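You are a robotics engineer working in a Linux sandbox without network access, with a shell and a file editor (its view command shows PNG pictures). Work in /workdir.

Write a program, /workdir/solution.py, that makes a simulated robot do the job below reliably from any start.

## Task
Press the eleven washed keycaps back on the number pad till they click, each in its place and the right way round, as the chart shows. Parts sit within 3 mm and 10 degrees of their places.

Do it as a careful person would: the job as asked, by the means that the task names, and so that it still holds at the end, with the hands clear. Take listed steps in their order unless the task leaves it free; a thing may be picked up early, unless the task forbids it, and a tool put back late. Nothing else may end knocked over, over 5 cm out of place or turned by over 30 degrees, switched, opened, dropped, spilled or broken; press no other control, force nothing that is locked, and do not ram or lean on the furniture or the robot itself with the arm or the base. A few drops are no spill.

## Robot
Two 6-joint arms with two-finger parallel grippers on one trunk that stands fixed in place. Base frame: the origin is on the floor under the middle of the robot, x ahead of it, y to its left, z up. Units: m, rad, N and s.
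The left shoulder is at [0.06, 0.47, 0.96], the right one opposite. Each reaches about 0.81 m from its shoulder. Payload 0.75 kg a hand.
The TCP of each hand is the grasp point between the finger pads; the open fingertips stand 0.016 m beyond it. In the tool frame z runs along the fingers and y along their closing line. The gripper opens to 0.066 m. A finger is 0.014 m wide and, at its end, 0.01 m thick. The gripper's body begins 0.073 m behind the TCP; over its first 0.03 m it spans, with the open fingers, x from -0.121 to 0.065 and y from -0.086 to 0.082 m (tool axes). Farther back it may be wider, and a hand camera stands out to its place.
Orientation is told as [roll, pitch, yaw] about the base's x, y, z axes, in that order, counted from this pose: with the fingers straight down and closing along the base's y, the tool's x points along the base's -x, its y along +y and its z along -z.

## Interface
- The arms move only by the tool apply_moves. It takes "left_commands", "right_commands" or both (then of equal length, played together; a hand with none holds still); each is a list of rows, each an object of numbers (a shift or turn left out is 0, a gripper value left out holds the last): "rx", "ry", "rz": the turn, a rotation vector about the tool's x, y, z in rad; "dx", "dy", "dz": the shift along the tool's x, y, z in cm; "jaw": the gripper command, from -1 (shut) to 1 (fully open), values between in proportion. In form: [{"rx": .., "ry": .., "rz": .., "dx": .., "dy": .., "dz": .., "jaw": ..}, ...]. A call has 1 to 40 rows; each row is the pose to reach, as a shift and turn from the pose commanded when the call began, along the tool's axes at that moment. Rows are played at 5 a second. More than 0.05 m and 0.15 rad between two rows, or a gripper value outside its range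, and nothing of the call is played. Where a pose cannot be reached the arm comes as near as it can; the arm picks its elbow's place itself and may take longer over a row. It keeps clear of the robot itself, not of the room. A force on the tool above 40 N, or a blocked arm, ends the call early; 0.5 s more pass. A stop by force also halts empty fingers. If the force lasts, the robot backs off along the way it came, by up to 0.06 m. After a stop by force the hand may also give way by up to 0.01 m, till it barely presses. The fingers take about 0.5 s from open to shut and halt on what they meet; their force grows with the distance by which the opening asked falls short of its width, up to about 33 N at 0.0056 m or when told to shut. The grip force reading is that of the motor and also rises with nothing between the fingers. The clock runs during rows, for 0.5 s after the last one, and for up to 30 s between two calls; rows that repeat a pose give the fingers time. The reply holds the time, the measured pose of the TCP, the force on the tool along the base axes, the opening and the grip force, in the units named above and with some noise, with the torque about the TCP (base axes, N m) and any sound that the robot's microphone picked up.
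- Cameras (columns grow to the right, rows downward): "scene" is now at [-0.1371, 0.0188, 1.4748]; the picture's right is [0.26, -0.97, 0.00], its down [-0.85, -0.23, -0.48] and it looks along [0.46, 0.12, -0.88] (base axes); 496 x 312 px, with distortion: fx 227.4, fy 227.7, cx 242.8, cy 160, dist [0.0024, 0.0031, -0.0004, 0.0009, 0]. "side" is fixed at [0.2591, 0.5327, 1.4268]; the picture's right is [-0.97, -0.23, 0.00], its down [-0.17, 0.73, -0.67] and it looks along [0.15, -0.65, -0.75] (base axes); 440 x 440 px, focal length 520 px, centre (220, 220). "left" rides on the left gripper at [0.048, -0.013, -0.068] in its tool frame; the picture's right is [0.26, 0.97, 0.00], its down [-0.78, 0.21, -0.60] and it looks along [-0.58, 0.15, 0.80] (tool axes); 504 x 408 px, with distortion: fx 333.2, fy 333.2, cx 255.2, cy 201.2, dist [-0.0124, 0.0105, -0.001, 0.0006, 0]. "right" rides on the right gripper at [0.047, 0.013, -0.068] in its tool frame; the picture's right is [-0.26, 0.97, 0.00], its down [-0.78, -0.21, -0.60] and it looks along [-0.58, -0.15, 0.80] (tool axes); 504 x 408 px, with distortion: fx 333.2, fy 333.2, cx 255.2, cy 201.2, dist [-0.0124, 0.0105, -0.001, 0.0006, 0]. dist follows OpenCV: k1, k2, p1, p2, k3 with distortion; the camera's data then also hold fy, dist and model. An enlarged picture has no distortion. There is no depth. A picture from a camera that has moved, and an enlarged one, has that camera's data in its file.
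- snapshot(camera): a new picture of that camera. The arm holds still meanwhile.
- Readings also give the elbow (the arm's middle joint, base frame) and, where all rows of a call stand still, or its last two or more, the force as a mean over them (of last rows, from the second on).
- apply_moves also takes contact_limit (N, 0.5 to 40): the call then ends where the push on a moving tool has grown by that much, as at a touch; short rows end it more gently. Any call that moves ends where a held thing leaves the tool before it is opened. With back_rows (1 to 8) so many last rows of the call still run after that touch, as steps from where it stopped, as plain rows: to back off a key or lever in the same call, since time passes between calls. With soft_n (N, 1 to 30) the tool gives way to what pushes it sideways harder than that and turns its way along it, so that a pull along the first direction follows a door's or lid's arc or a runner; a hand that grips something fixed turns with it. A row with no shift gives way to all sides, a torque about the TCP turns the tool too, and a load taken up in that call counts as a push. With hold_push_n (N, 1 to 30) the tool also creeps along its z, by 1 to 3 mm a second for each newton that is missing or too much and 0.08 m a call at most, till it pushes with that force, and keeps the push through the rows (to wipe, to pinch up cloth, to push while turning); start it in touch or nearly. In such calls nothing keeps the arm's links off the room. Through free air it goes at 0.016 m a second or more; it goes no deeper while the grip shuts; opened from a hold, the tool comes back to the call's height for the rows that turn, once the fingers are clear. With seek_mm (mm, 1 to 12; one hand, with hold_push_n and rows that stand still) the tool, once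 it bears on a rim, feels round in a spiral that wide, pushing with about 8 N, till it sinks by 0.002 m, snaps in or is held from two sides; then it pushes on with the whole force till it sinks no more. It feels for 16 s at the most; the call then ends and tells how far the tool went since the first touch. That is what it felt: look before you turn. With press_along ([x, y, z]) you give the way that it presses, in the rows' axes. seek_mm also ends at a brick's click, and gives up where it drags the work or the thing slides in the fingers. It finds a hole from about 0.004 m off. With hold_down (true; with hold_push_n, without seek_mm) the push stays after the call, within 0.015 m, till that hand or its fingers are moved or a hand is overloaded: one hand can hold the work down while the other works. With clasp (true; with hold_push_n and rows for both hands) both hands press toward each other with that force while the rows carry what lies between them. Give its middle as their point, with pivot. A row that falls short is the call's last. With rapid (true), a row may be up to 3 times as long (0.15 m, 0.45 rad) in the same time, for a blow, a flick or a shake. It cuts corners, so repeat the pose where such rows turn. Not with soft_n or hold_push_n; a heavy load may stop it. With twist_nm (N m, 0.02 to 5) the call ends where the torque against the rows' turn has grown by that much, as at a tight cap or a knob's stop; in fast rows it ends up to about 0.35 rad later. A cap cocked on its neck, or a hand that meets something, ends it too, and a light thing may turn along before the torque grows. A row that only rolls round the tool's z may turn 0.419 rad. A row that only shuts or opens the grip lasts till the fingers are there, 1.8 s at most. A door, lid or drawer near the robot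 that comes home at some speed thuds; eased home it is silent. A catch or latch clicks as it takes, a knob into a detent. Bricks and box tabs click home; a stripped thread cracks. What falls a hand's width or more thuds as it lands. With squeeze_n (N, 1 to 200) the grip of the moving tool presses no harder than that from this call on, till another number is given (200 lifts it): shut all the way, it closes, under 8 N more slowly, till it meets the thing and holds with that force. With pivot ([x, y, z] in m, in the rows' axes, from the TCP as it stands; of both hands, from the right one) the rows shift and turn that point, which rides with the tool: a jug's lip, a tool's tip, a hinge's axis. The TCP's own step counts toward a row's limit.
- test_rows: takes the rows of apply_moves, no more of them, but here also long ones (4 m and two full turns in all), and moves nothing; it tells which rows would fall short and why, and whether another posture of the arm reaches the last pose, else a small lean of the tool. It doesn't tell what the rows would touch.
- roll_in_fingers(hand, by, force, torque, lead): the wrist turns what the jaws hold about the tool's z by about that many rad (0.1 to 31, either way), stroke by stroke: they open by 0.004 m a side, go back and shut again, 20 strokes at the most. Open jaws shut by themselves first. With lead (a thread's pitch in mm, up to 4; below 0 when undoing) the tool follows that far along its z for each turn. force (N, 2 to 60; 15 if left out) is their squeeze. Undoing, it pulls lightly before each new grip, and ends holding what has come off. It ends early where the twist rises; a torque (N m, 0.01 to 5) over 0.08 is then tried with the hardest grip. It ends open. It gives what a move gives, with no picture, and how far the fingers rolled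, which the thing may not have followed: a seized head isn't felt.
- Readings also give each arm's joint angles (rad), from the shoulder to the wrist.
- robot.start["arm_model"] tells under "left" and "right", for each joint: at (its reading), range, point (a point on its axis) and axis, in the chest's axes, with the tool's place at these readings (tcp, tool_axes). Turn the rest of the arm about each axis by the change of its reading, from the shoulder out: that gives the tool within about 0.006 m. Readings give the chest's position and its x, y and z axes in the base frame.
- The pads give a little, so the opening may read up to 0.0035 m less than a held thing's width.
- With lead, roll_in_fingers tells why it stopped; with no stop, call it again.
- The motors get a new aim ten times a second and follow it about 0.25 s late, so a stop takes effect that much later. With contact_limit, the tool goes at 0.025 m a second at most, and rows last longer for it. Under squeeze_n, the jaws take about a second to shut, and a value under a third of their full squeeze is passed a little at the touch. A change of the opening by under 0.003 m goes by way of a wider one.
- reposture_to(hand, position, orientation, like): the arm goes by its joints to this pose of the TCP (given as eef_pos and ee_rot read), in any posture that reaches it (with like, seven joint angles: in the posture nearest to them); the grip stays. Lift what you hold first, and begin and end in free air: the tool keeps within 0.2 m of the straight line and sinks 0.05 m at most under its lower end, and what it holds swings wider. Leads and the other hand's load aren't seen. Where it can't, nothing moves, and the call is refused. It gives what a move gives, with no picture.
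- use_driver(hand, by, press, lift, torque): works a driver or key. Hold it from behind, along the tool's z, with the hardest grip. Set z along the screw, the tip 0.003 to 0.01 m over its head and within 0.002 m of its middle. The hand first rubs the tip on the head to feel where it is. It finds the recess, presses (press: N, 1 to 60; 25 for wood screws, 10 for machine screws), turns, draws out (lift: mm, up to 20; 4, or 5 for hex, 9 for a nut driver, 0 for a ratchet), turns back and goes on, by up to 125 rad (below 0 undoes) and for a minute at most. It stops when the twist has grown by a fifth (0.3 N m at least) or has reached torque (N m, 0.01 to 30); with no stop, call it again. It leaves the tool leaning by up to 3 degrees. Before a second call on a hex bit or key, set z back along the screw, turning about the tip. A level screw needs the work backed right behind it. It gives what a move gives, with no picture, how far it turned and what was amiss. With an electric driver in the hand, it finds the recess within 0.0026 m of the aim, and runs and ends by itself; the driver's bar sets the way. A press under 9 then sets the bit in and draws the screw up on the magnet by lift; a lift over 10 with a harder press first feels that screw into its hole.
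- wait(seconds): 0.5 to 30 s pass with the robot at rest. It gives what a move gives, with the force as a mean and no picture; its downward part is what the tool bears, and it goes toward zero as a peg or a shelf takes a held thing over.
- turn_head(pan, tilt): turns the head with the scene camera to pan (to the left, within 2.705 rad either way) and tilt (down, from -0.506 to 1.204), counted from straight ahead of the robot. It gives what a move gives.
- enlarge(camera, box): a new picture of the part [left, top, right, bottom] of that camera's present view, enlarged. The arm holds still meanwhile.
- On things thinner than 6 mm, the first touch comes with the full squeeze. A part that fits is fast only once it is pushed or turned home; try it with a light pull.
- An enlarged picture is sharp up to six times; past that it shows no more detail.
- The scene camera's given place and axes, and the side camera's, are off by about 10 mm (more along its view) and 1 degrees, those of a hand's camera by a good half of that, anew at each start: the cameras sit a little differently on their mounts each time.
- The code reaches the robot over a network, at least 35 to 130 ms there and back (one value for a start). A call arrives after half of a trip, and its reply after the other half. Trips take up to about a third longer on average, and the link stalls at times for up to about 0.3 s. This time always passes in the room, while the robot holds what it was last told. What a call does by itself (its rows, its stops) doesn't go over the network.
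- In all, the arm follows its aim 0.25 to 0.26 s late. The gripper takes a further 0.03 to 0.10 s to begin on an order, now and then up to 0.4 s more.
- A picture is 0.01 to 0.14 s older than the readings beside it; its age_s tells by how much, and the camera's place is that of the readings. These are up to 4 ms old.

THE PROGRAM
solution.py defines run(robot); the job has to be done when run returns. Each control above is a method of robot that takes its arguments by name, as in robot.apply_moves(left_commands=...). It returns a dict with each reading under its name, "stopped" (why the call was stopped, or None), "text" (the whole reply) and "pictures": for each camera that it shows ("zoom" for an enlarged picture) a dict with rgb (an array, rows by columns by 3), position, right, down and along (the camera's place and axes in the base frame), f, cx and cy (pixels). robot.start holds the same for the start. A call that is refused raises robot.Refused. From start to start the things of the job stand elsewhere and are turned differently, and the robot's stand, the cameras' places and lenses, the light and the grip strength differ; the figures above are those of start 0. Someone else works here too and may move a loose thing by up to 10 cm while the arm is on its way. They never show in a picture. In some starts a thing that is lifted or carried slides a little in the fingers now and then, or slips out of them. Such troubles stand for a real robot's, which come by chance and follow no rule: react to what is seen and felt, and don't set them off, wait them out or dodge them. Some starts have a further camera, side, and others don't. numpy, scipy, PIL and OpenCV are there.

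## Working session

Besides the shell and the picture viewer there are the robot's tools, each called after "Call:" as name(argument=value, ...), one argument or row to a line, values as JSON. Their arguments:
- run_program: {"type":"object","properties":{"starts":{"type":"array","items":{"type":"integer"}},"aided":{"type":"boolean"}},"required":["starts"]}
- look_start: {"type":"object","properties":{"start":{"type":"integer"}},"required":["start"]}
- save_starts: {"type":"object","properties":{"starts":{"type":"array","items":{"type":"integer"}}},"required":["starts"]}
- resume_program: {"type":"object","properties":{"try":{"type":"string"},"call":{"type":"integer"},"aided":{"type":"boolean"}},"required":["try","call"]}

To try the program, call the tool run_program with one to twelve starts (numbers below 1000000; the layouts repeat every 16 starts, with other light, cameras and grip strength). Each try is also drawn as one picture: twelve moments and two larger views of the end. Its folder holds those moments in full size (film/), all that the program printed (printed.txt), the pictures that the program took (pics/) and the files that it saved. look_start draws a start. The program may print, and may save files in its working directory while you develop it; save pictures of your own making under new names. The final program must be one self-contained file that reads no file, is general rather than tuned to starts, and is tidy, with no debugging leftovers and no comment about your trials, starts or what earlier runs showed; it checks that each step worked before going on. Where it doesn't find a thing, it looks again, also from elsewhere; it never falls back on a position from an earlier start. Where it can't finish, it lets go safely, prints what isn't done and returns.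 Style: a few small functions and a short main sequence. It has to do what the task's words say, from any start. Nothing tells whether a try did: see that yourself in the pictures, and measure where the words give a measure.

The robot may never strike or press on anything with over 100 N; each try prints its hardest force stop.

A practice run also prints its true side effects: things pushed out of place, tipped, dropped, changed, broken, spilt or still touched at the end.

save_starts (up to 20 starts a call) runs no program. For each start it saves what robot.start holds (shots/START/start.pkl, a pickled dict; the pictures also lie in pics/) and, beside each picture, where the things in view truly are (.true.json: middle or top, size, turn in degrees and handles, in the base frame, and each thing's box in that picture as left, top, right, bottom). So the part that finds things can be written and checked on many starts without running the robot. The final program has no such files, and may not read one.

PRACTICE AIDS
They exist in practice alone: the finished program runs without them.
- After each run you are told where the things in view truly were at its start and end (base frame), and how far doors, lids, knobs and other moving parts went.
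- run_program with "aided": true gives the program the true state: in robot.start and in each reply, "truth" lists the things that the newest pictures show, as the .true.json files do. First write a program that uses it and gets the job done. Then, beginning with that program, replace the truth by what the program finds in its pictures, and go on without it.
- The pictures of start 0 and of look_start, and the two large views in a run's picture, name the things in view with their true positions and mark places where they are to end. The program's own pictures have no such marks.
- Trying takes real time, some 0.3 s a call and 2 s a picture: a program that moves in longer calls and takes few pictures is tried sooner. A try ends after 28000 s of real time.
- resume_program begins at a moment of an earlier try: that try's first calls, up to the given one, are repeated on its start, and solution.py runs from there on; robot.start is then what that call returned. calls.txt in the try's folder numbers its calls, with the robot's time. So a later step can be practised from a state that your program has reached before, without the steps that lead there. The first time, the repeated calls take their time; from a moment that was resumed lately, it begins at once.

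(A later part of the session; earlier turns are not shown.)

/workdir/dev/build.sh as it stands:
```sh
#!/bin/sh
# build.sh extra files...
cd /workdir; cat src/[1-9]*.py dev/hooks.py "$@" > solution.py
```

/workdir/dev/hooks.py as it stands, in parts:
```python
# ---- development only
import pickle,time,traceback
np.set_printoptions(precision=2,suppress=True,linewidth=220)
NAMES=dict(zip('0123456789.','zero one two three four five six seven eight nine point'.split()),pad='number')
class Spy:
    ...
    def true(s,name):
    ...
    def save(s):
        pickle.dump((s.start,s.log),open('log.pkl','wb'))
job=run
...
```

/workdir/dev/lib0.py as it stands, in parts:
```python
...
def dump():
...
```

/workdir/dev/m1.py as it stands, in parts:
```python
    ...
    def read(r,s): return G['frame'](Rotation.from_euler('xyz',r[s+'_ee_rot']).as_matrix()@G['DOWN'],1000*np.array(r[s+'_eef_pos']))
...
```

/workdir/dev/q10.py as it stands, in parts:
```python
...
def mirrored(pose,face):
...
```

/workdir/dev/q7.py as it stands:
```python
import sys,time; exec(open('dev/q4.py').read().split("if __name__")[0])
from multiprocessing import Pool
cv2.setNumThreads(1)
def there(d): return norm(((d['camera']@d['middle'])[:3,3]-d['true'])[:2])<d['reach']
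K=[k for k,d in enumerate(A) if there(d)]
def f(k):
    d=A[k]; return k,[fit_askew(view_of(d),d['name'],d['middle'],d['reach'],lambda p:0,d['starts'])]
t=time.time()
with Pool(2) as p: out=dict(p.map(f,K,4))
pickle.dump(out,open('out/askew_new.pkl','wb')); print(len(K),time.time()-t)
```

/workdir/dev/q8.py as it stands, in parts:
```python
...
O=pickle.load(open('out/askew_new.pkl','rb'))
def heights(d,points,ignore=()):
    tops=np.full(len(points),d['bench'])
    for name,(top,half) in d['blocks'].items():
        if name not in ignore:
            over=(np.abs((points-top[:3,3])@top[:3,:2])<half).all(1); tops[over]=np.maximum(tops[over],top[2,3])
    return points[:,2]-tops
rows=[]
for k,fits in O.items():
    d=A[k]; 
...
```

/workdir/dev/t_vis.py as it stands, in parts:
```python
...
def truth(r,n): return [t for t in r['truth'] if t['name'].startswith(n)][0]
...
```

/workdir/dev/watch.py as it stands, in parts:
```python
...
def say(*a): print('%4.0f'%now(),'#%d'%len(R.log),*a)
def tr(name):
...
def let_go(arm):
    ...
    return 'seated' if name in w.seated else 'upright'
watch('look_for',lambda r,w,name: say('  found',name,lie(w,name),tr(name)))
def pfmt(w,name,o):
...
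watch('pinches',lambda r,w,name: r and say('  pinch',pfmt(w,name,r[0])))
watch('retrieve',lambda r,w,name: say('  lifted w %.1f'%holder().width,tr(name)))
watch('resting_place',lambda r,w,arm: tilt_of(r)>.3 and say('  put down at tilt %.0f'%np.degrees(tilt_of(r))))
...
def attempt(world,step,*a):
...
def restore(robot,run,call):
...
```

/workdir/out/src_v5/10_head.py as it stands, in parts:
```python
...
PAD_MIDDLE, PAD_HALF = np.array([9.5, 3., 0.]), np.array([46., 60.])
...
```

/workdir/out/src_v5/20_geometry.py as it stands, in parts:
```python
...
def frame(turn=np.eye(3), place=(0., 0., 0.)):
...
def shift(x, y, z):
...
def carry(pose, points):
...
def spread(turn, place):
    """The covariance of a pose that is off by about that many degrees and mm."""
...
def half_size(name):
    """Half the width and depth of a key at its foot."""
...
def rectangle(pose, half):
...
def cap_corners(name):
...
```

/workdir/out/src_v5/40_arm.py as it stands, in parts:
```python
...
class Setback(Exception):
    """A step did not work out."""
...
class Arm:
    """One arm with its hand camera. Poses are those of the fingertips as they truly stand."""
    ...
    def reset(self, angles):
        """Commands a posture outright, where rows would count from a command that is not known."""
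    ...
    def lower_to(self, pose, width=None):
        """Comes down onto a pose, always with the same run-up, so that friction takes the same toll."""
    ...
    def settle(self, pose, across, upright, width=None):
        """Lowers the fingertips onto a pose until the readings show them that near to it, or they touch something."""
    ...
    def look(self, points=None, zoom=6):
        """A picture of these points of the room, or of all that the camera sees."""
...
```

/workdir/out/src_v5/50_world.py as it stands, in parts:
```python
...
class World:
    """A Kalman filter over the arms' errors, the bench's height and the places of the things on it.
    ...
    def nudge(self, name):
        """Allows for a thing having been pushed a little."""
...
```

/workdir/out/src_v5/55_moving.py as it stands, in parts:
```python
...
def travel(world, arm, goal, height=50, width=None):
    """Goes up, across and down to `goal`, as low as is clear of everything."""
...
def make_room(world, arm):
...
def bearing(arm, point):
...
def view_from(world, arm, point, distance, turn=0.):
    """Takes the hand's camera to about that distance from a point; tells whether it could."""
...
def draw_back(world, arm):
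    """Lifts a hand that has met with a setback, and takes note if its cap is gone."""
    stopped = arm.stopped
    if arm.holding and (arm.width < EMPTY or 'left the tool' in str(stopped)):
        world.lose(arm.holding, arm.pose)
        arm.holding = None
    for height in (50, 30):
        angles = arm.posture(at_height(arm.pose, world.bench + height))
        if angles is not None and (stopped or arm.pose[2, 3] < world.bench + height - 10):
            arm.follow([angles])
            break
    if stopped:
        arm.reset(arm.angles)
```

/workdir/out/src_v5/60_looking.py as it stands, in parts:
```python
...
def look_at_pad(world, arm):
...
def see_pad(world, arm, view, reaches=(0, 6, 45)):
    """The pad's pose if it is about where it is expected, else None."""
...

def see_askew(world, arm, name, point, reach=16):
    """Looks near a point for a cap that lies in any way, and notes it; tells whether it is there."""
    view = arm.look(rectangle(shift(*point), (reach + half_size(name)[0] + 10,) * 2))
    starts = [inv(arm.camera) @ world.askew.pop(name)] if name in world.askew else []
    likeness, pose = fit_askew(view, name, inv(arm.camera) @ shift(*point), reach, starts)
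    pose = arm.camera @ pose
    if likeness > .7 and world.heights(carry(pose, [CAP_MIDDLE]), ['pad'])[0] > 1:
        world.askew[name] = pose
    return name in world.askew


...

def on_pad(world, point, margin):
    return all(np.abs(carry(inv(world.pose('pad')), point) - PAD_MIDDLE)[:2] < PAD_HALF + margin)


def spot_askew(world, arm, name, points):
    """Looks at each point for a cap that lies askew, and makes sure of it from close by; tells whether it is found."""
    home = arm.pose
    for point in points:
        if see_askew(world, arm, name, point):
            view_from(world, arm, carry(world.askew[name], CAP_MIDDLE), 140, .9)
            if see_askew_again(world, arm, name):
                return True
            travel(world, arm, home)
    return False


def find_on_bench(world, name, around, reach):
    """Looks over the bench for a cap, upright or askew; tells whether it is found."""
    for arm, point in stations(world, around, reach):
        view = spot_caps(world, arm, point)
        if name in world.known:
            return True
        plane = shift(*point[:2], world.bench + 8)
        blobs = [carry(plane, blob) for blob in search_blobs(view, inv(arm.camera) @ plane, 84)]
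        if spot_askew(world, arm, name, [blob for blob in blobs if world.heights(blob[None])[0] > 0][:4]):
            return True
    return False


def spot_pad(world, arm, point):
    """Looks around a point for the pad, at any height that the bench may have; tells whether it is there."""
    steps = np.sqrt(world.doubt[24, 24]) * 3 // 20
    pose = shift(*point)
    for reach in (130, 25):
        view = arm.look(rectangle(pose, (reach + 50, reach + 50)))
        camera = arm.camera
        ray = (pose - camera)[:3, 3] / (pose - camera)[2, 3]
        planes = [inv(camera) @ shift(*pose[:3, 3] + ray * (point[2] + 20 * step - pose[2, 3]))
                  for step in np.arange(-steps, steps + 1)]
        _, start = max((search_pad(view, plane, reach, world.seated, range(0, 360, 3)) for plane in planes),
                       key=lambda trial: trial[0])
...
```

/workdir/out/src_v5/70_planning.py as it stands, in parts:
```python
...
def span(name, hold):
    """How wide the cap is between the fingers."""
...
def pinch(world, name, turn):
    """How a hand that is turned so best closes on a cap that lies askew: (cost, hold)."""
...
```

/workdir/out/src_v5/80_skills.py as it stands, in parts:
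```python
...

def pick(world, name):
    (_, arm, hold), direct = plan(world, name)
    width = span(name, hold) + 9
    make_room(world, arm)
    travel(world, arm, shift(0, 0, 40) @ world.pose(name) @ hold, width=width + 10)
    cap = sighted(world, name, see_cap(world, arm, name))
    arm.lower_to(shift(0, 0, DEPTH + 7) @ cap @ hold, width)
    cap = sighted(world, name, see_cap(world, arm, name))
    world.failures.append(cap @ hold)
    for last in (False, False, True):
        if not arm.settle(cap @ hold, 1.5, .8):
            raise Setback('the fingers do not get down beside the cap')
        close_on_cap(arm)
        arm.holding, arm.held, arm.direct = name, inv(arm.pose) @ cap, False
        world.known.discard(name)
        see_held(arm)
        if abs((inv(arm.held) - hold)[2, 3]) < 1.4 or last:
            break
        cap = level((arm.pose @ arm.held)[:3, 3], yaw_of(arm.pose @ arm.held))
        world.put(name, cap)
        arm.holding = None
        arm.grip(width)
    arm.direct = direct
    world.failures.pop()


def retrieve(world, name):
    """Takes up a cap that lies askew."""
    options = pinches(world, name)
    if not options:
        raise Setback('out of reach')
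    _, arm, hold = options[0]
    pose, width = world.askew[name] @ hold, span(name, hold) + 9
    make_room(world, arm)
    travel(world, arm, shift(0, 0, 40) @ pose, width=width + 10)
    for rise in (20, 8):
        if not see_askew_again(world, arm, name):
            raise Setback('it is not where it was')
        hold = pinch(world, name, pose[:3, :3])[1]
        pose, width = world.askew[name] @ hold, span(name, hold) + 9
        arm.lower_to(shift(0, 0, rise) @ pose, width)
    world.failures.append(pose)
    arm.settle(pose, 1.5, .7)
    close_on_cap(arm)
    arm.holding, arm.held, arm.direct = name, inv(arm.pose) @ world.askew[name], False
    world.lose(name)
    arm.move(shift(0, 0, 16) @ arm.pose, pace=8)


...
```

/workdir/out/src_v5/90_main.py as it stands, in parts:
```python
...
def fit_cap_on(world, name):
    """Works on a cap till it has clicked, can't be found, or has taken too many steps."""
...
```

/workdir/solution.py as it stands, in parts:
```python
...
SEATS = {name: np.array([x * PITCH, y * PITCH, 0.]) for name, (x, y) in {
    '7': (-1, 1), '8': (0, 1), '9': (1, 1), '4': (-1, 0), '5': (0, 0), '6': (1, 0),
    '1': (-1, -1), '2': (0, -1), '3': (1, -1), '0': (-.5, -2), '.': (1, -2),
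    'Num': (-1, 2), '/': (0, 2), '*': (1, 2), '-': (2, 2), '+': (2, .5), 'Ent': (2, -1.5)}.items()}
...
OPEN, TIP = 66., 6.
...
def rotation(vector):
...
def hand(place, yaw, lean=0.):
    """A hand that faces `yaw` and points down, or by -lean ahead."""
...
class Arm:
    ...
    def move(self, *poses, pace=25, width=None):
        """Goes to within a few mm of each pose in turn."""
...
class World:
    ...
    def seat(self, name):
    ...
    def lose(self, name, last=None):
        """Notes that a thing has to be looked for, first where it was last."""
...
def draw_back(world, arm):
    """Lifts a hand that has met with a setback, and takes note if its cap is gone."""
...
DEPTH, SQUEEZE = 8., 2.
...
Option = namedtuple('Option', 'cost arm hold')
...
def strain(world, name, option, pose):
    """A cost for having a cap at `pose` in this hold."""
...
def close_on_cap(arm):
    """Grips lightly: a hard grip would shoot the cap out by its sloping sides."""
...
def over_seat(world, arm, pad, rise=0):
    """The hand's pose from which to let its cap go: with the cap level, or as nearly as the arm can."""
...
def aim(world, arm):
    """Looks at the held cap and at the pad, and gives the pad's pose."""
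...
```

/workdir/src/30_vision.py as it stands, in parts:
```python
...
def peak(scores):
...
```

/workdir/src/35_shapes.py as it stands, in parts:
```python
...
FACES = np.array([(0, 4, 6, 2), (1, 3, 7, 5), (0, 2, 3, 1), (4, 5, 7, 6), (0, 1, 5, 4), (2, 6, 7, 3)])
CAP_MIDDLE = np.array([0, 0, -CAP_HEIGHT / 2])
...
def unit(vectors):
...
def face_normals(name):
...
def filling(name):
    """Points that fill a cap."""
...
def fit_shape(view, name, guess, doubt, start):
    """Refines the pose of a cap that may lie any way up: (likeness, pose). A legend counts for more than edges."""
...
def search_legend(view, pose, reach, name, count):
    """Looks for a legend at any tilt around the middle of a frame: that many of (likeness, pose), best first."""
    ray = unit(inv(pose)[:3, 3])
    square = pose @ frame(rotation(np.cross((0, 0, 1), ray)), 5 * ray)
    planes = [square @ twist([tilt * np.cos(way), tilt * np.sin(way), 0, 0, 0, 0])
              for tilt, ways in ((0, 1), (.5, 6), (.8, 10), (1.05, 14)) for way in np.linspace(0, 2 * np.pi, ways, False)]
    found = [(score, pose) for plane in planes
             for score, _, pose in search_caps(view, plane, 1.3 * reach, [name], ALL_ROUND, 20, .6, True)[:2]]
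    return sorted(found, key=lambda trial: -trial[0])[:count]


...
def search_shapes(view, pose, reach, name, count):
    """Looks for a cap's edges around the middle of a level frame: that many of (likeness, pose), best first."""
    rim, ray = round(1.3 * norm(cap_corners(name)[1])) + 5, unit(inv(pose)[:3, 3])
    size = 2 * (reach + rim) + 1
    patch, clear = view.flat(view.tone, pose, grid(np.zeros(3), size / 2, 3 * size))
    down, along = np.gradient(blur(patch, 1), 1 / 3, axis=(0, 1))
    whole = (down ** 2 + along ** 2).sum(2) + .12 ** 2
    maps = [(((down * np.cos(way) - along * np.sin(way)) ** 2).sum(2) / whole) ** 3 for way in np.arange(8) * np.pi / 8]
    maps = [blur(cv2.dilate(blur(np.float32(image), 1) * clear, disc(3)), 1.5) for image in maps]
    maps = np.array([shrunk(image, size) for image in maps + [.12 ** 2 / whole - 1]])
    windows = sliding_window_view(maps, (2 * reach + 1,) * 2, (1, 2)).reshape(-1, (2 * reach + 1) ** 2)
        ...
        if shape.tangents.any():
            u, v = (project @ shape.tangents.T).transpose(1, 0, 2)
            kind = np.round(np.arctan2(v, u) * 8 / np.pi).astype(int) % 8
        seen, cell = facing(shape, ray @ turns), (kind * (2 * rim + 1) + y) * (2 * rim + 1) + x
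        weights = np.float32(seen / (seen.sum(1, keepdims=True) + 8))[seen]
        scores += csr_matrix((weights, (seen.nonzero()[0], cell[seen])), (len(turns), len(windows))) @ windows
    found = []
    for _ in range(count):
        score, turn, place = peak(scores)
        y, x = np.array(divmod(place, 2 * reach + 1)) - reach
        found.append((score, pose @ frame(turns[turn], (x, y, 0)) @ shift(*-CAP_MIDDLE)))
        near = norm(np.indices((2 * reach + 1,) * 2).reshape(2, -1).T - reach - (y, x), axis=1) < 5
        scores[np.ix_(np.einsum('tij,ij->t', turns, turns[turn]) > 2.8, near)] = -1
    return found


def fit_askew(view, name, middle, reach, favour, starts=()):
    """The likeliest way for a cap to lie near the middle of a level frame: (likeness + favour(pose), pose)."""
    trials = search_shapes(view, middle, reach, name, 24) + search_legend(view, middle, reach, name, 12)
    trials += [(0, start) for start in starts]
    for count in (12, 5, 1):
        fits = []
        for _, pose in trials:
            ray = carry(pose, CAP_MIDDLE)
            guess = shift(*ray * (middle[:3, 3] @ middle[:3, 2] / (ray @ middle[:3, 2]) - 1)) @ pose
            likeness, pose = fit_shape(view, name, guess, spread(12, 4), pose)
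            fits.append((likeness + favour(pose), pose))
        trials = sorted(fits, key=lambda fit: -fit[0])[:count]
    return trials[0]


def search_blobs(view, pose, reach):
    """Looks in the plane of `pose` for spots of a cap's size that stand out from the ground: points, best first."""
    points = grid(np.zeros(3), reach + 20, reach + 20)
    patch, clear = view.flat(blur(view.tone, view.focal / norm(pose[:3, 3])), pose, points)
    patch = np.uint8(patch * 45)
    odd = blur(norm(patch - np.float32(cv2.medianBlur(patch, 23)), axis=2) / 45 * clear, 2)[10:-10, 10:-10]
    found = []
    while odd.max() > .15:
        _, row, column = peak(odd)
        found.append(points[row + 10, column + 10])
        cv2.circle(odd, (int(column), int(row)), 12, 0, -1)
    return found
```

View /workdir/out/m.png

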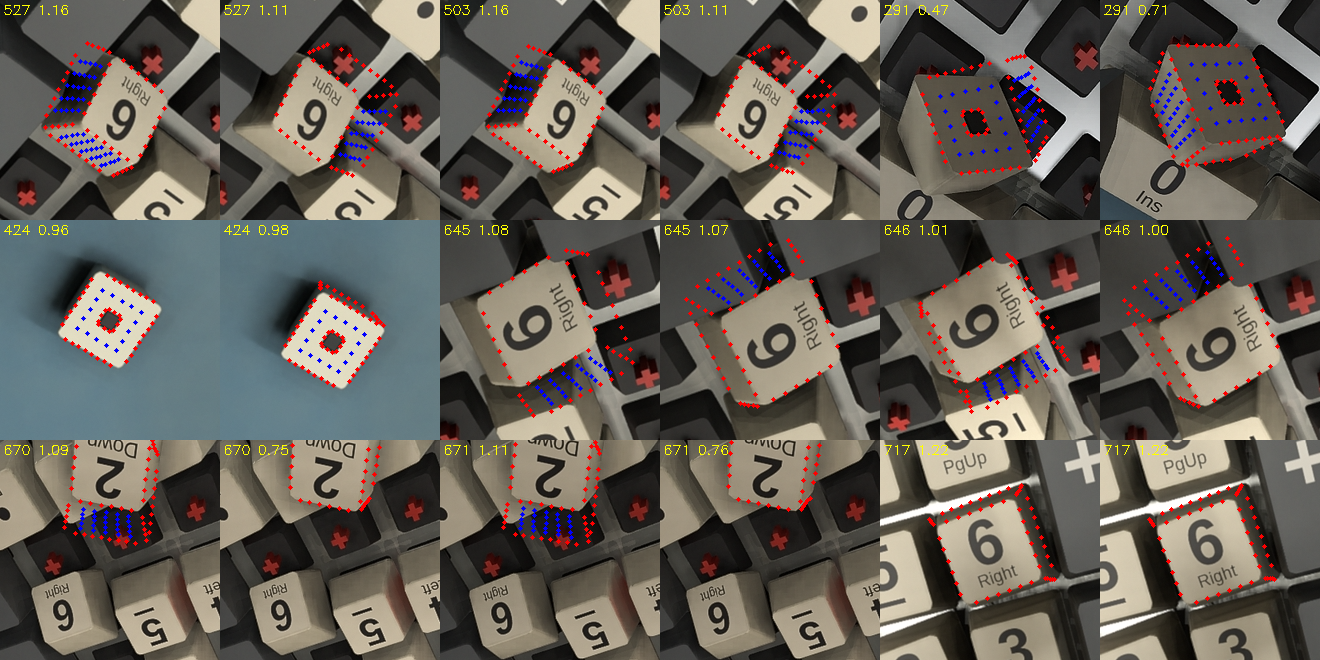

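```bash
cd /workdir && python3 - <<'E'
p='src/35_shapes.py'; s=open(p).read()
a=s.index('def fit_askew'); b=s.index('def search_blobs')
s=s[:a]+'''def mirrored(name, pose):
    """The other pose in which the face that is most in sight looks the same."""
    face = (face_normals(name) @ inv(pose)[:3, 3]).argmax()
    middle = cap_corners(name)[FACES[face]].mean(0)
    outer, inner = (np.eye(3) - 2 * np.outer(way, way) for way in (unit(carry(pose, middle)), face_normals(name)[face]))
    return frame(outer @ pose[:3, :3] @ inner, carry(pose, middle)) @ shift(*-middle)


def fit_askew(view, name, middle, reach, favour, starts):
    """The likeliest way for a cap to lie near the middle of a level frame: (likeness + favour(pose), pose)."""
    def fit(start):
        ray = carry(start, CAP_MIDDLE)
        guess = shift(*ray * (middle[:3, 3] @ middle[:3, 2] / (ray @ middle[:3, 2]) - 1)) @ start
        likeness, pose = fit_shape(view, name, guess, spread(12, 4), start)
        return likeness + favour(pose), pose

    poses = starts + search_shapes(view, middle, reach, name, 24) + search_legend(view, middle, reach, name, 12)
    for count, mirrors in ((10, 0), (4, 4), (4, 0), (0, 0)):
        fits = sorted(map(fit, poses), key=lambda trial: -trial[0])
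        poses = [pose for _, pose in fits[:count]] + [mirrored(name, pose) for _, pose in fits[:mirrors]]
    return fits[0]


'''+s[b:]
s=s.replace('''    """Looks for a legend at any tilt around the middle of a frame: that many of (likeness, pose), best first."""''','''    """Looks for a legend at any tilt around the middle of a frame; gives that many poses."""''')
s=s.replace('''    return sorted(found, key=lambda trial: -trial[0])[:count]
''','''    return [pose for _, pose in sorted(found, key=lambda trial: -trial[0])[:count]]
''')
s=s.replace('''around the middle of a level frame: that many of (likeness, pose), best first."""
    rim''','''around the middle of a level frame; gives that many poses."""
    rim''')
s=s.replace('''        score, turn, place = peak(scores)''','''        _, turn, place = peak(scores)''')
s=s.replace('''found.append((score, pose @ frame(turns[turn], (x, y, 0)) @ shift(*-CAP_MIDDLE)))''','''found.append(pose @ frame(turns[turn], (x, y, 0)) @ shift(*-CAP_MIDDLE))''')
open(p,'w').write(s)

p='src/60_looking.py'; s=open(p).read()
a=s.index('def see_askew(world'); b=s.index('def find_on_bench')
s=s[:a]+'''def on_pad(world, point, margin):
    return all(np.abs(carry(inv(world.pose('pad')), point) - PAD_MIDDLE)[:2] < PAD_HALF + margin)


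def alike(pose, other):
    return pose[:3, 2] @ other[:3, 2] > .9


def see_askew(world, arm, name, point, reach, before=()):
    """Looks near a point for a cap that lies in any way, and notes it; tells whether it is there."""
    def favour(pose):
        buried = world.heights(carry(camera @ pose, filling(name)), ['pad', name]) < 0
        return .15 * any(alike(pose, start) for start in starts) - buried.mean()

    view, camera = arm.look(rectangle(shift(*point), (reach + half_size(name)[0] + 10,) * 2)), arm.camera
    starts = [inv(camera) @ pose for pose in before]
    likeness, pose = fit_askew(view, name, inv(camera) @ shift(*point), reach, favour, starts)
    world.askew.pop(name, None)
    if likeness > .68:
        world.askew[name] = camera @ pose
    return likeness > .68


def see_askew_again(world, arm, name, before):
    middle = carry(before, CAP_MIDDLE)
    if on_pad(world, middle, 15):
        world.nudge('pad')
        see_pad(world, arm, look_at_pad(world, arm), (0, 6))
    return see_askew(world, arm, name, middle, 8, [before])


def make_sure(world, arm, name):
    """Looks from close by for the legend or the socket of what seems to be a cap; tells whether it shows."""
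    seen = world.askew[name]
    middle = carry(seen, CAP_MIDDLE)
    along = (np.arctan2(seen[1, 2], seen[0, 2]) - bearing(arm, middle) + np.pi / 2) % np.pi - np.pi / 2
    for turn in along - np.sign(along) * np.array([0, np.pi / 2, np.pi]):
        view_from(world, arm, middle, 140, turn)
        if see_askew_again(world, arm, name, seen):
            if abs(unit((inv(world.askew[name]) @ arm.camera)[:3, 3])[2]) > .35:
                return True
    world.askew.pop(name, None)
    return False


def spot_askew(world, arm, name, points):
    """Looks at each point for a cap that lies askew; tells whether it is found."""
    home = arm.pose
    for point in points:
        if see_askew(world, arm, name, point, 16):
            if make_sure(world, arm, name):
                return True
            travel(world, arm, home)
    return False


'''+s[b:]
open(p,'w').write(s)

p='src/80_skills.py'; s=open(p).read()
s=s.replace('''def pick(world, name):
''','''def above(pose, rise):
    """A pose on the way down to a grip, from which the camera has the cap in sight."""
    return shift(0, 0, rise / 2) @ pose @ shift(0, 0, -rise / 2)


def pick(world, name):
''')
s=s.replace("travel(world, arm, shift(0, 0, 40) @ world.pose(name) @ hold, width=width + 10)","travel(world, arm, above(world.pose(name) @ hold, 42), width=width + 10)")
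a=s.index('    pose, width = world.askew[name] @ hold, span(name, hold) + 9\n    make_room'); b=s.index("    arm.settle(pose, 1.5, .7)")
s=s[:a]+'''    planned = world.askew[name]
    pose, width = planned @ hold, span(name, hold) + 9
    world.failures.append(pose)
    world.state[world.slots[name]] = 0, *pose[:2, 3]
    make_room(world, arm)
    travel(world, arm, above(pose, 42), width=width + 10)
    for rise in (20, 8):
        if not (see_askew_again(world, arm, name, world.askew[name]) and alike(world.askew[name], planned)):
            raise Setback('it does not lie as it did')
        hold = pinch(world, name, pose[:3, :3])[1]
        pose, width = world.askew[name] @ hold, span(name, hold) + 9
        arm.lower_to(shift(0, 0, rise) @ pose, width)
'''+s[b:]
open(p,'w').write(s)
E
sed -i 's/lambda p:0,d\[.starts.\])/fav(d),list(d["starts"]))/' dev/q7.py && python3 - <<'E'
p='/workdir/dev/q7.py'; s=open(p).read()
s=s.replace("def f(k):",'''def heights(d,points,ignore=()):
    tops=np.full(len(points),-np.inf)
    for name,(top,half) in d['blocks'].items():
        if name not in ignore:
            over=(np.abs((points-top[:3,3])@top[:3,:2])<half).all(1); tops[over]=np.maximum(tops[over],top[2,3])
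    return points[:,2]-tops
def fav(d): return lambda p: .15*any(p[:3,2]@s[:3,2]>.9 for s in d['starts'])-np.mean(heights(d,carry(d['camera']@p,filling(d['name'])),['pad',d['name']])<0)
def f(k):''').replace("if there(d)]","if there(d) or d['result'][0]>.62]")
open(p,'w').write(s)
E
cd /workdir; OMP_NUM_THREADS=1 OPENBLAS_NUM_THREADS=1 python3 dev/q7.py;  python3 dev/q8.py | cut -c1-150
```

```text
414 326.72494077682495
there 279 good 270 good likeness [0.77 0.8  0.84 0.87 0.98 1.09]
side good [0.77 0.79 0.79 0.8  0.8  0.81 0.83 0.84 0.84 0.87 0.88 0.89 0.9  0.9 ] 59 
   false [1.02 0.97 0.97 0.96 0.95 0.93 0.93 0.93 0.91 0.9  0.88 0.87 0.87 0.86 0.86 0.84 0.82 0.8  0.8  0.77 0.76 0.76 0.75 0.74]
   err close [1.93 2.66 4.6  5.34] inside [0.   0.11 0.21] h2 [-22.86 -11.37  -4.35   0.08   2.95]
top good [1.1  1.11 1.12 1.12 1.14 1.14 1.14 1.14 1.15 1.15 1.16 1.16 1.16 1.16] 83 
   false [-1.]
   err close [1.37 1.8  2.08 4.56] inside [0.   0.08 0.11] h2 [-15.08 -11.25  -9.62  -0.69   0.82]
under good [0.78 0.78 0.78 0.79 0.81 0.83 0.83 0.84 0.84 0.84 0.84 0.85 0.85 0.85] 138 
   false [ 0.74  0.67  0.67  0.62  0.61  0.61  0.6   0.6   0.53  0.49  0.47  0.47  0.43  0.42  0.4   0.38  0.31  0.3   0.25  0.13 -1.   -1.   -1.  ]
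   err close [1.15 1.64 2.2  9.6 ] inside [0.   0.08 0.11] h2 [-22.7   -9.83  -2.74   1.07   2.54]
bad but there
[[136.     0.17  13.51  12.27 -66.34  -0.25  16.    -2.33   0.03  -2.33   0.17]
 [259.     0.94   2.38   0.81  36.45  -0.15   8.    -0.41   0.    -0.41   0.94]
 [424.     0.96   5.2    8.97 -50.09  -0.92  16.    -2.95   0.02  -2.95   0.99]
 [471.     0.87   5.99   6.66  41.52  -0.27  16.     8.66   0.   -13.84   0.83]
 [472.     1.02   7.23   7.24  36.    -0.25   8.    16.52   0.    -5.98   0.96]
 [475.     1.13   7.07   7.13  32.23   0.89  16.    -3.56   0.   -10.31   1.18]
 [661.     0.52   7.2    4.23  24.4    0.89  16.    -3.97   0.05  -3.97   0.54]
 [670.     1.03   6.79   8.18  53.59   0.89  16.    -4.16   0.05  -4.16   1.05]
 [671.     1.03   6.43   9.92  53.74   0.88  16.    -4.28   0.06  -4.28   1.1 ]]
false
[[   6.      0.8    92.42   91.24  -87.6     0.05   16.      7.09    0.    -15.41    0.76]
 [  11.      0.86  111.88  118.    -96.29    0.33   16.      0.92    0.    -21.58    0.86]
 [  12.      0.84  110.56  111.09 -102.56    0.34    8.     -2.6     0.03  -25.1     0.7 ]
 [  73.      0.95  130.08  127.95   75.03   -0.17    8.     -1.37    0.01   -1.37    0.81]
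 [  74.      0.96  132.2   125.72   73.1    -0.12    8.     -1.28    0.01   -1.28    0.82]
 [  75.      0.87  132.3   127.09   71.22   -0.15    8.     -2.61    0.02   -2.61    0.75]
 [  84.      0.73  101.26   96.38   74.48    0.08    8.     -7.9     0.21   -7.9     0.79]
 [  85.      1.02  101.9    97.64   64.76    0.04    8.     -3.34    0.03   -3.34    0.79]
 [  86.      0.72  101.79   97.69   69.62   -0.12    8.     -4.42    0.12   -4.42    0.73]
 [ 214.      0.97  119.24  115.06 -108.29    0.11    8.     -1.09    0.01   -1.09    0.87]
 [ 215.      0.91  126.19  113.94  -91.74    0.29    8.      0.3     0.      0.3     0.85]
 [ 216.      0.93  120.62  118.24  -64.05   -0.08    8.     -2.29    0.03   -2.29    0.83]
 [ 247.      0.71   29.46   32.14  -79.39    0.25   16.      2.59    0.    -19.91    0.7 ]
 [ 248.      0.74   31.98   28.32  -96.26   -0.35    8.     -8.46    0.19  -30.96    0.74]
 [ 249.      0.76   31.3    27.3  -112.99    0.05    8.      0.14    0.    -22.36    0.65]
 [ 250.      0.8    17.91   27.63  -79.58   -0.22   16.      5.78    0.    -16.72    0.8 ]
 [ 370.      0.76  129.89  126.54 -116.94    0.18    8.     -2.28    0.02   -2.28    0.76]
 [ 371.      0.9   134.85  125.87  -94.07   -0.07    8.      7.61    0.      7.61    0.76]
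 [ 372.      0.86  134.23  129.27  -91.9     0.09    8.      4.17    0.      4.17    0.74]
 [ 481.      0.82  131.81  131.43  110.13    0.04    8.     -2.      0.07   -2.      0.89]
 [ 482.      0.93  133.91  128.66   65.53    0.03    8.     -2.4     0.01   -2.4     0.79]
 [ 483.      0.88  132.28  130.61   69.93   -0.09    8.     -3.99    0.04   -3.99    0.79]
 [ 485.      0.77  134.5   132.33   40.3     0.18    8.     -8.84    0.31   -8.84    0.94]
 [ 565.      0.97   38.77   39.33    6.15    0.25    8.     -3.54    0.05   -3.54    0.87]
 [ 566.      0.74   39.55   38.29   17.46   -0.06    8.     -9.54    0.28   -9.54    0.93]
 [ 600.      0.93   38.2    39.78    0.22    0.32    8.     -1.32    0.01   -1.32    0.89]
 [ 601.      0.75   35.99   34.89   -4.72    0.33    8.     -6.73    0.13   -6.73    0.88]
 [ 633.      0.87   39.13   38.11   26.13   -0.09    8.     -7.35    0.17   -7.35    0.89]
 [ 634.      0.74   34.78   37.99   31.28   -0.09    8.     -4.71    0.04   -4.71    0.7 ]]
```

```bash
cd /workdir && sed -i 's/\[:3, 3\])\[2\]) > .35:/[:3, 3])[2]) > .4:/' src/60_looking.py && cat > dev/x13.py <<'E'
# experiments on a sunk cap
import os
def truly(name):
    t=R.truth[NAMES[name]]; return carry(inv(R.true('pad')@shift(*SEATS[name])),np.array(t['centre'])*1e3),t['tilt']
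def sunk(name):
    c,t=truly(name); return 33<t<52 and abs(c[0])<3 and -12<c[1]<-6
def remake(w,name):
    for _ in range(30):
        arm=next((a for a in w.arms if a.holding),None)
        if arm and arm.direct:
            def drop(w):
                arm.direct=False; travel(w,arm,over_seat(w,arm,w.pose('pad'),16),42); pad=aim(w,arm)
                arm.settle(over_seat(w,arm,pad@shift(0,-6,0),1),1.2,1.8); w.lose(name,w.seat(name)); let_go(arm); look_at_pad(w,arm); say('dropped',tr(name))
            attempt(w,drop); continue
        if name in w.askew and sunk(name): return True
        if name in w.seated: w.lose(name,w.seat(name)); w.askew[name]=w.seat(name)@shift(0,0,1.5)
        attempt(w,advance,name)
def trial(w,name,way,roll,lean,depth,gap,squeeze):
    pad=w.pose('pad'); best=[]
    for arm in w.arms:
      for flip in (1,-1):
        axis=pad[:3,:3]@np.array(way)*flip
        for sl in ((1,-1) if lean else (1,)):
            turn=hand((0,0,0),np.arctan2(-axis[0],axis[1]))[:3,:3]@rotation((-np.radians(roll)*flip,0,0))@rotation((0,np.radians(lean)*sl,0))
            p=frame(turn,carry(w.askew[name],CAP_MIDDLE)); best.append((strain(w,name,Option(0,arm,inv(w.askew[name])@shift(0,0,15)@p),w.askew[name])+norm((arm.pose-p)[:3,3])/300,len(best),arm,turn,flip))
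    cost,_,arm,turn,flip=min(best)
    def goal():
        body=carry(w.askew[name],filling(name)); low,high=(body@turn).min(0),(body@turn).max(0)
        c=turn@((low+high)/2); ridge=body[body[:,2]>body[:,2].max()-1].mean(0)
        if way[0]: c=c+(ridge-c)@pad[:3,1]*pad[:3,1]
        c=c+turn[:,2]*((w.pose('pad')[2,3]+depth-c[2])/turn[2,2]); width=high[1]-low[1]
        return frame(turn,c)@shift(TIP*np.sign(round(turn[2,0],2)),0,0),width+gap
    pose,width=goal(); make_room(w,arm); travel(w,arm,above(pose,42),width=width+10)
    for rise in (20,8):
        if not see_askew_again(w,arm,name,w.askew[name]): raise Setback('lost')
        pose,width=goal(); arm.lower_to(above(pose,rise),width)
    before=tr(name); ok=arm.settle(pose,1.5,.7); at=(inv(pad)@arm.pose)[:3,3]-(inv(pad)@pose)[:3,3]
    global SQUEEZE; SQUEEZE=squeeze; close_on_cap(arm); SQUEEZE=2.; wd=arm.width; at2=(inv(pad)@arm.pose)[:3,3]-(inv(pad)@pose)[:3,3]
    arm.look(rectangle(w.askew[name],(20,20))); closed=tr(name); held=False; cap=w.askew[name]
    try:
        arm.holding=name; w.lose(name,cap); p=arm.pose; arm.move(shift(0,0,16)@p,pace=8); arm.move(shift(0,0,40)@p); arm.look(); held=True; up=tr(name)+' w %.1f'%arm.width
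        arm.settle(shift(0,0,2)@p,2,2); let_go(arm)
    except Setback as s: up=str(s)[-40:-20]; draw_back(w,arm); arm.holding=None
    say('TRIAL',way,'roll',roll,'lean',lean,'depth',depth,'gap',gap,'sq',squeeze,arm.side[0],'cost %.0f'%cost,'at',at.round(1),at2.round(1),'w %.1f'%wd,closed,'HELD '+up if held else 'no')
def main(robot):
    global R; R=robot; R.resumed=True
    w=restore(robot,'023_start28',499); name='6'; robot.enlarge(camera='right',box=[0,0,504,408])
    for v in VARIANTS:
        if not remake(w,name): break
        attempt(w,trial,name,*v); w.failures.clear()
Y=(0,1,0); X=(1,0,0)
VARIANTS=[(Y,0,16,-6.8,6,2),(Y,-15,16,-7,6,2),(Y,15,16,-5,6,2),(Y,0,16,-8.5,6,2),(Y,-25,16,-8,6,2),(X,0,23,-1,8,2),(X,0,23,-1,8,8),(X,0,0,-1,8,2)]
E
sed -i "s/^watch('pinches'.*/watch('pinches',lambda r,w,name: r and loud('  pinch',pfmt(w,name,r[0])))/; s/^watch('retrieve',lambda r,w,name: say/watch('retrieve',lambda r,w,name: loud/; s/^watch('look_for',lambda r,w,name: say/watch('look_for',lambda r,w,name: loud/" dev/watch.py; sh dev/build.sh dev/watch.py dev/x13.py; python3 -c "
import ast;ast.parse(open('solution.py').read())"; sed -n '497,501p' runs/023_start28/calls.txt | cut -c1-150
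```

```text
497 889.4 s apply_moves
498 889.5 s enlarge
499 890.1 s enlarge
500 896.4 s apply_moves
501 897.7 s apply_moves
```

Call:
resume_program(
  try="023_start28",
  call=499,
  aided=true,
)

```text
start 28: the program ran to its end; ended at 1213 s after 178 calls; force stops 0; side effects: key five on the floor; picture: runs/025_start28/film.png
truly, at the start (base frame, m): number pad middle [0.499, -0.011, 0.754], turned -100.0 degrees; nine keycap middle [0.596, 0.126, 0.746], turned -4.0 degrees; eight keycap middle [0.514, 0.148, 0.746], turned 63.0 degrees; seven keycap middle [0.405, -0.076, 0.746], turned 101.0 degrees; six keycap middle [0.454, -0.189, 0.746], turned -60.0 degrees; five keycap middle [0.402, -0.021, 0.746], turned 29.0 degrees; four keycap middle [0.373, -0.124, 0.746], turned -27.0 degrees; three keycap middle [0.426, 0.208, 0.746], turned -78.0 degrees; two keycap middle [0.505, -0.182, 0.746], turned 56.0 degrees; one keycap middle [0.483, 0.078, 0.746], turned -155.0 degrees; point keycap middle [0.473, 0.22, 0.746], turned 108.0 degrees; zero keycap middle [0.531, -0.126, 0.746], turned 164.0 degrees; new memory stick middle [0.38, 0.33, 0.763], turned -90.0 degrees; new memory stick middle [0.42, 0.33, 0.763], turned -90.0 degrees; small gold heatsink middle [0.518, 0.24, 0.747], turned -82.0 degrees; new clock cell middle [0.483, 0.314, 0.758], turned -90.0 degrees
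truly, at the end (base frame, m): number pad middle [0.5, -0.013, 0.754], turned -100.0 degrees; nine keycap middle [0.596, 0.126, 0.746], turned -4.0 degrees; eight keycap middle [0.514, 0.148, 0.746], turned 63.0 degrees; seven keycap middle [0.405, -0.076, 0.746], turned 101.0 degrees; six keycap middle [0.499, -0.014, 0.763], turned -95.0 degrees; five keycap middle [0.263, -0.005, 0.006], turned 51.0 degrees; four keycap middle [0.501, 0.016, 0.764], turned -100.0 degrees; three keycap middle [0.426, 0.208, 0.746], turned -78.0 degrees; two keycap middle [0.505, -0.182, 0.746], turned 56.0 degrees; one keycap middle [0.483, 0.078, 0.746], turned -155.0 degrees; point keycap middle [0.467, -0.017, 0.764], turned -97.0 degrees; zero keycap middle [0.428, 0.015, 0.748], turned 87.0 degrees; new memory stick middle [0.38, 0.33, 0.763], turned -90.0 degrees; new memory stick middle [0.42, 0.33, 0.763], turned -90.0 degrees; key layout chart middle [0.742, -0.02, 0.873], turned -90.0 degrees; red graphics card middle [0.54, 0.373, 0.786], turned -90.0 degrees
advance('6',): it does not lie as it did
 904 #7   ^ T[-8  1 -6] t42
advance('6',): the fingers are empty
 945 #24   ^ T[-8  2 -6] t41
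advance('6',): it is not where it was
 948 #26   ^ T[-8  2 -6] t41
advance('6',): it is not where it was
 967 #37   ^ T[-8  2 -6] t41
advance('6',): it is not where it was
 986 #48   ^ T[-8  2 -6] t41
advance('6',): it is not where it was
1005 #59   ^ T[-8  2 -6] t41
advance('6',): it is not where it was
1024 #70   ^ T[-8  2 -6] t41
advance('6',): it is not where it was
1043 #81   ^ T[-8  2 -6] t41
advance('6',): it is not where it was
1062 #92   ^ T[-8  2 -6] t41
advance('6',): it is not where it was
1082 #103   ^ T[-8  2 -6] t41
advance('6',): it is not where it was
1100 #114   ^ T[-8  2 -6] t41
advance('6',): it is not where it was
1119 #125   ^ T[-8  2 -6] t41
advance('6',): it is not where it was
1139 #136   ^ T[-8  2 -6] t41
advance('6',): it is not where it was
1158 #147   ^ T[-8  2 -6] t41
advance('6',): it is not where it was
1178 #158   ^ T[-8  2 -6] t41
advance('6',): it is not where it was
1197 #169   ^ T[-8  2 -6] t41
calls 178 pictures 105 cpu 132
```

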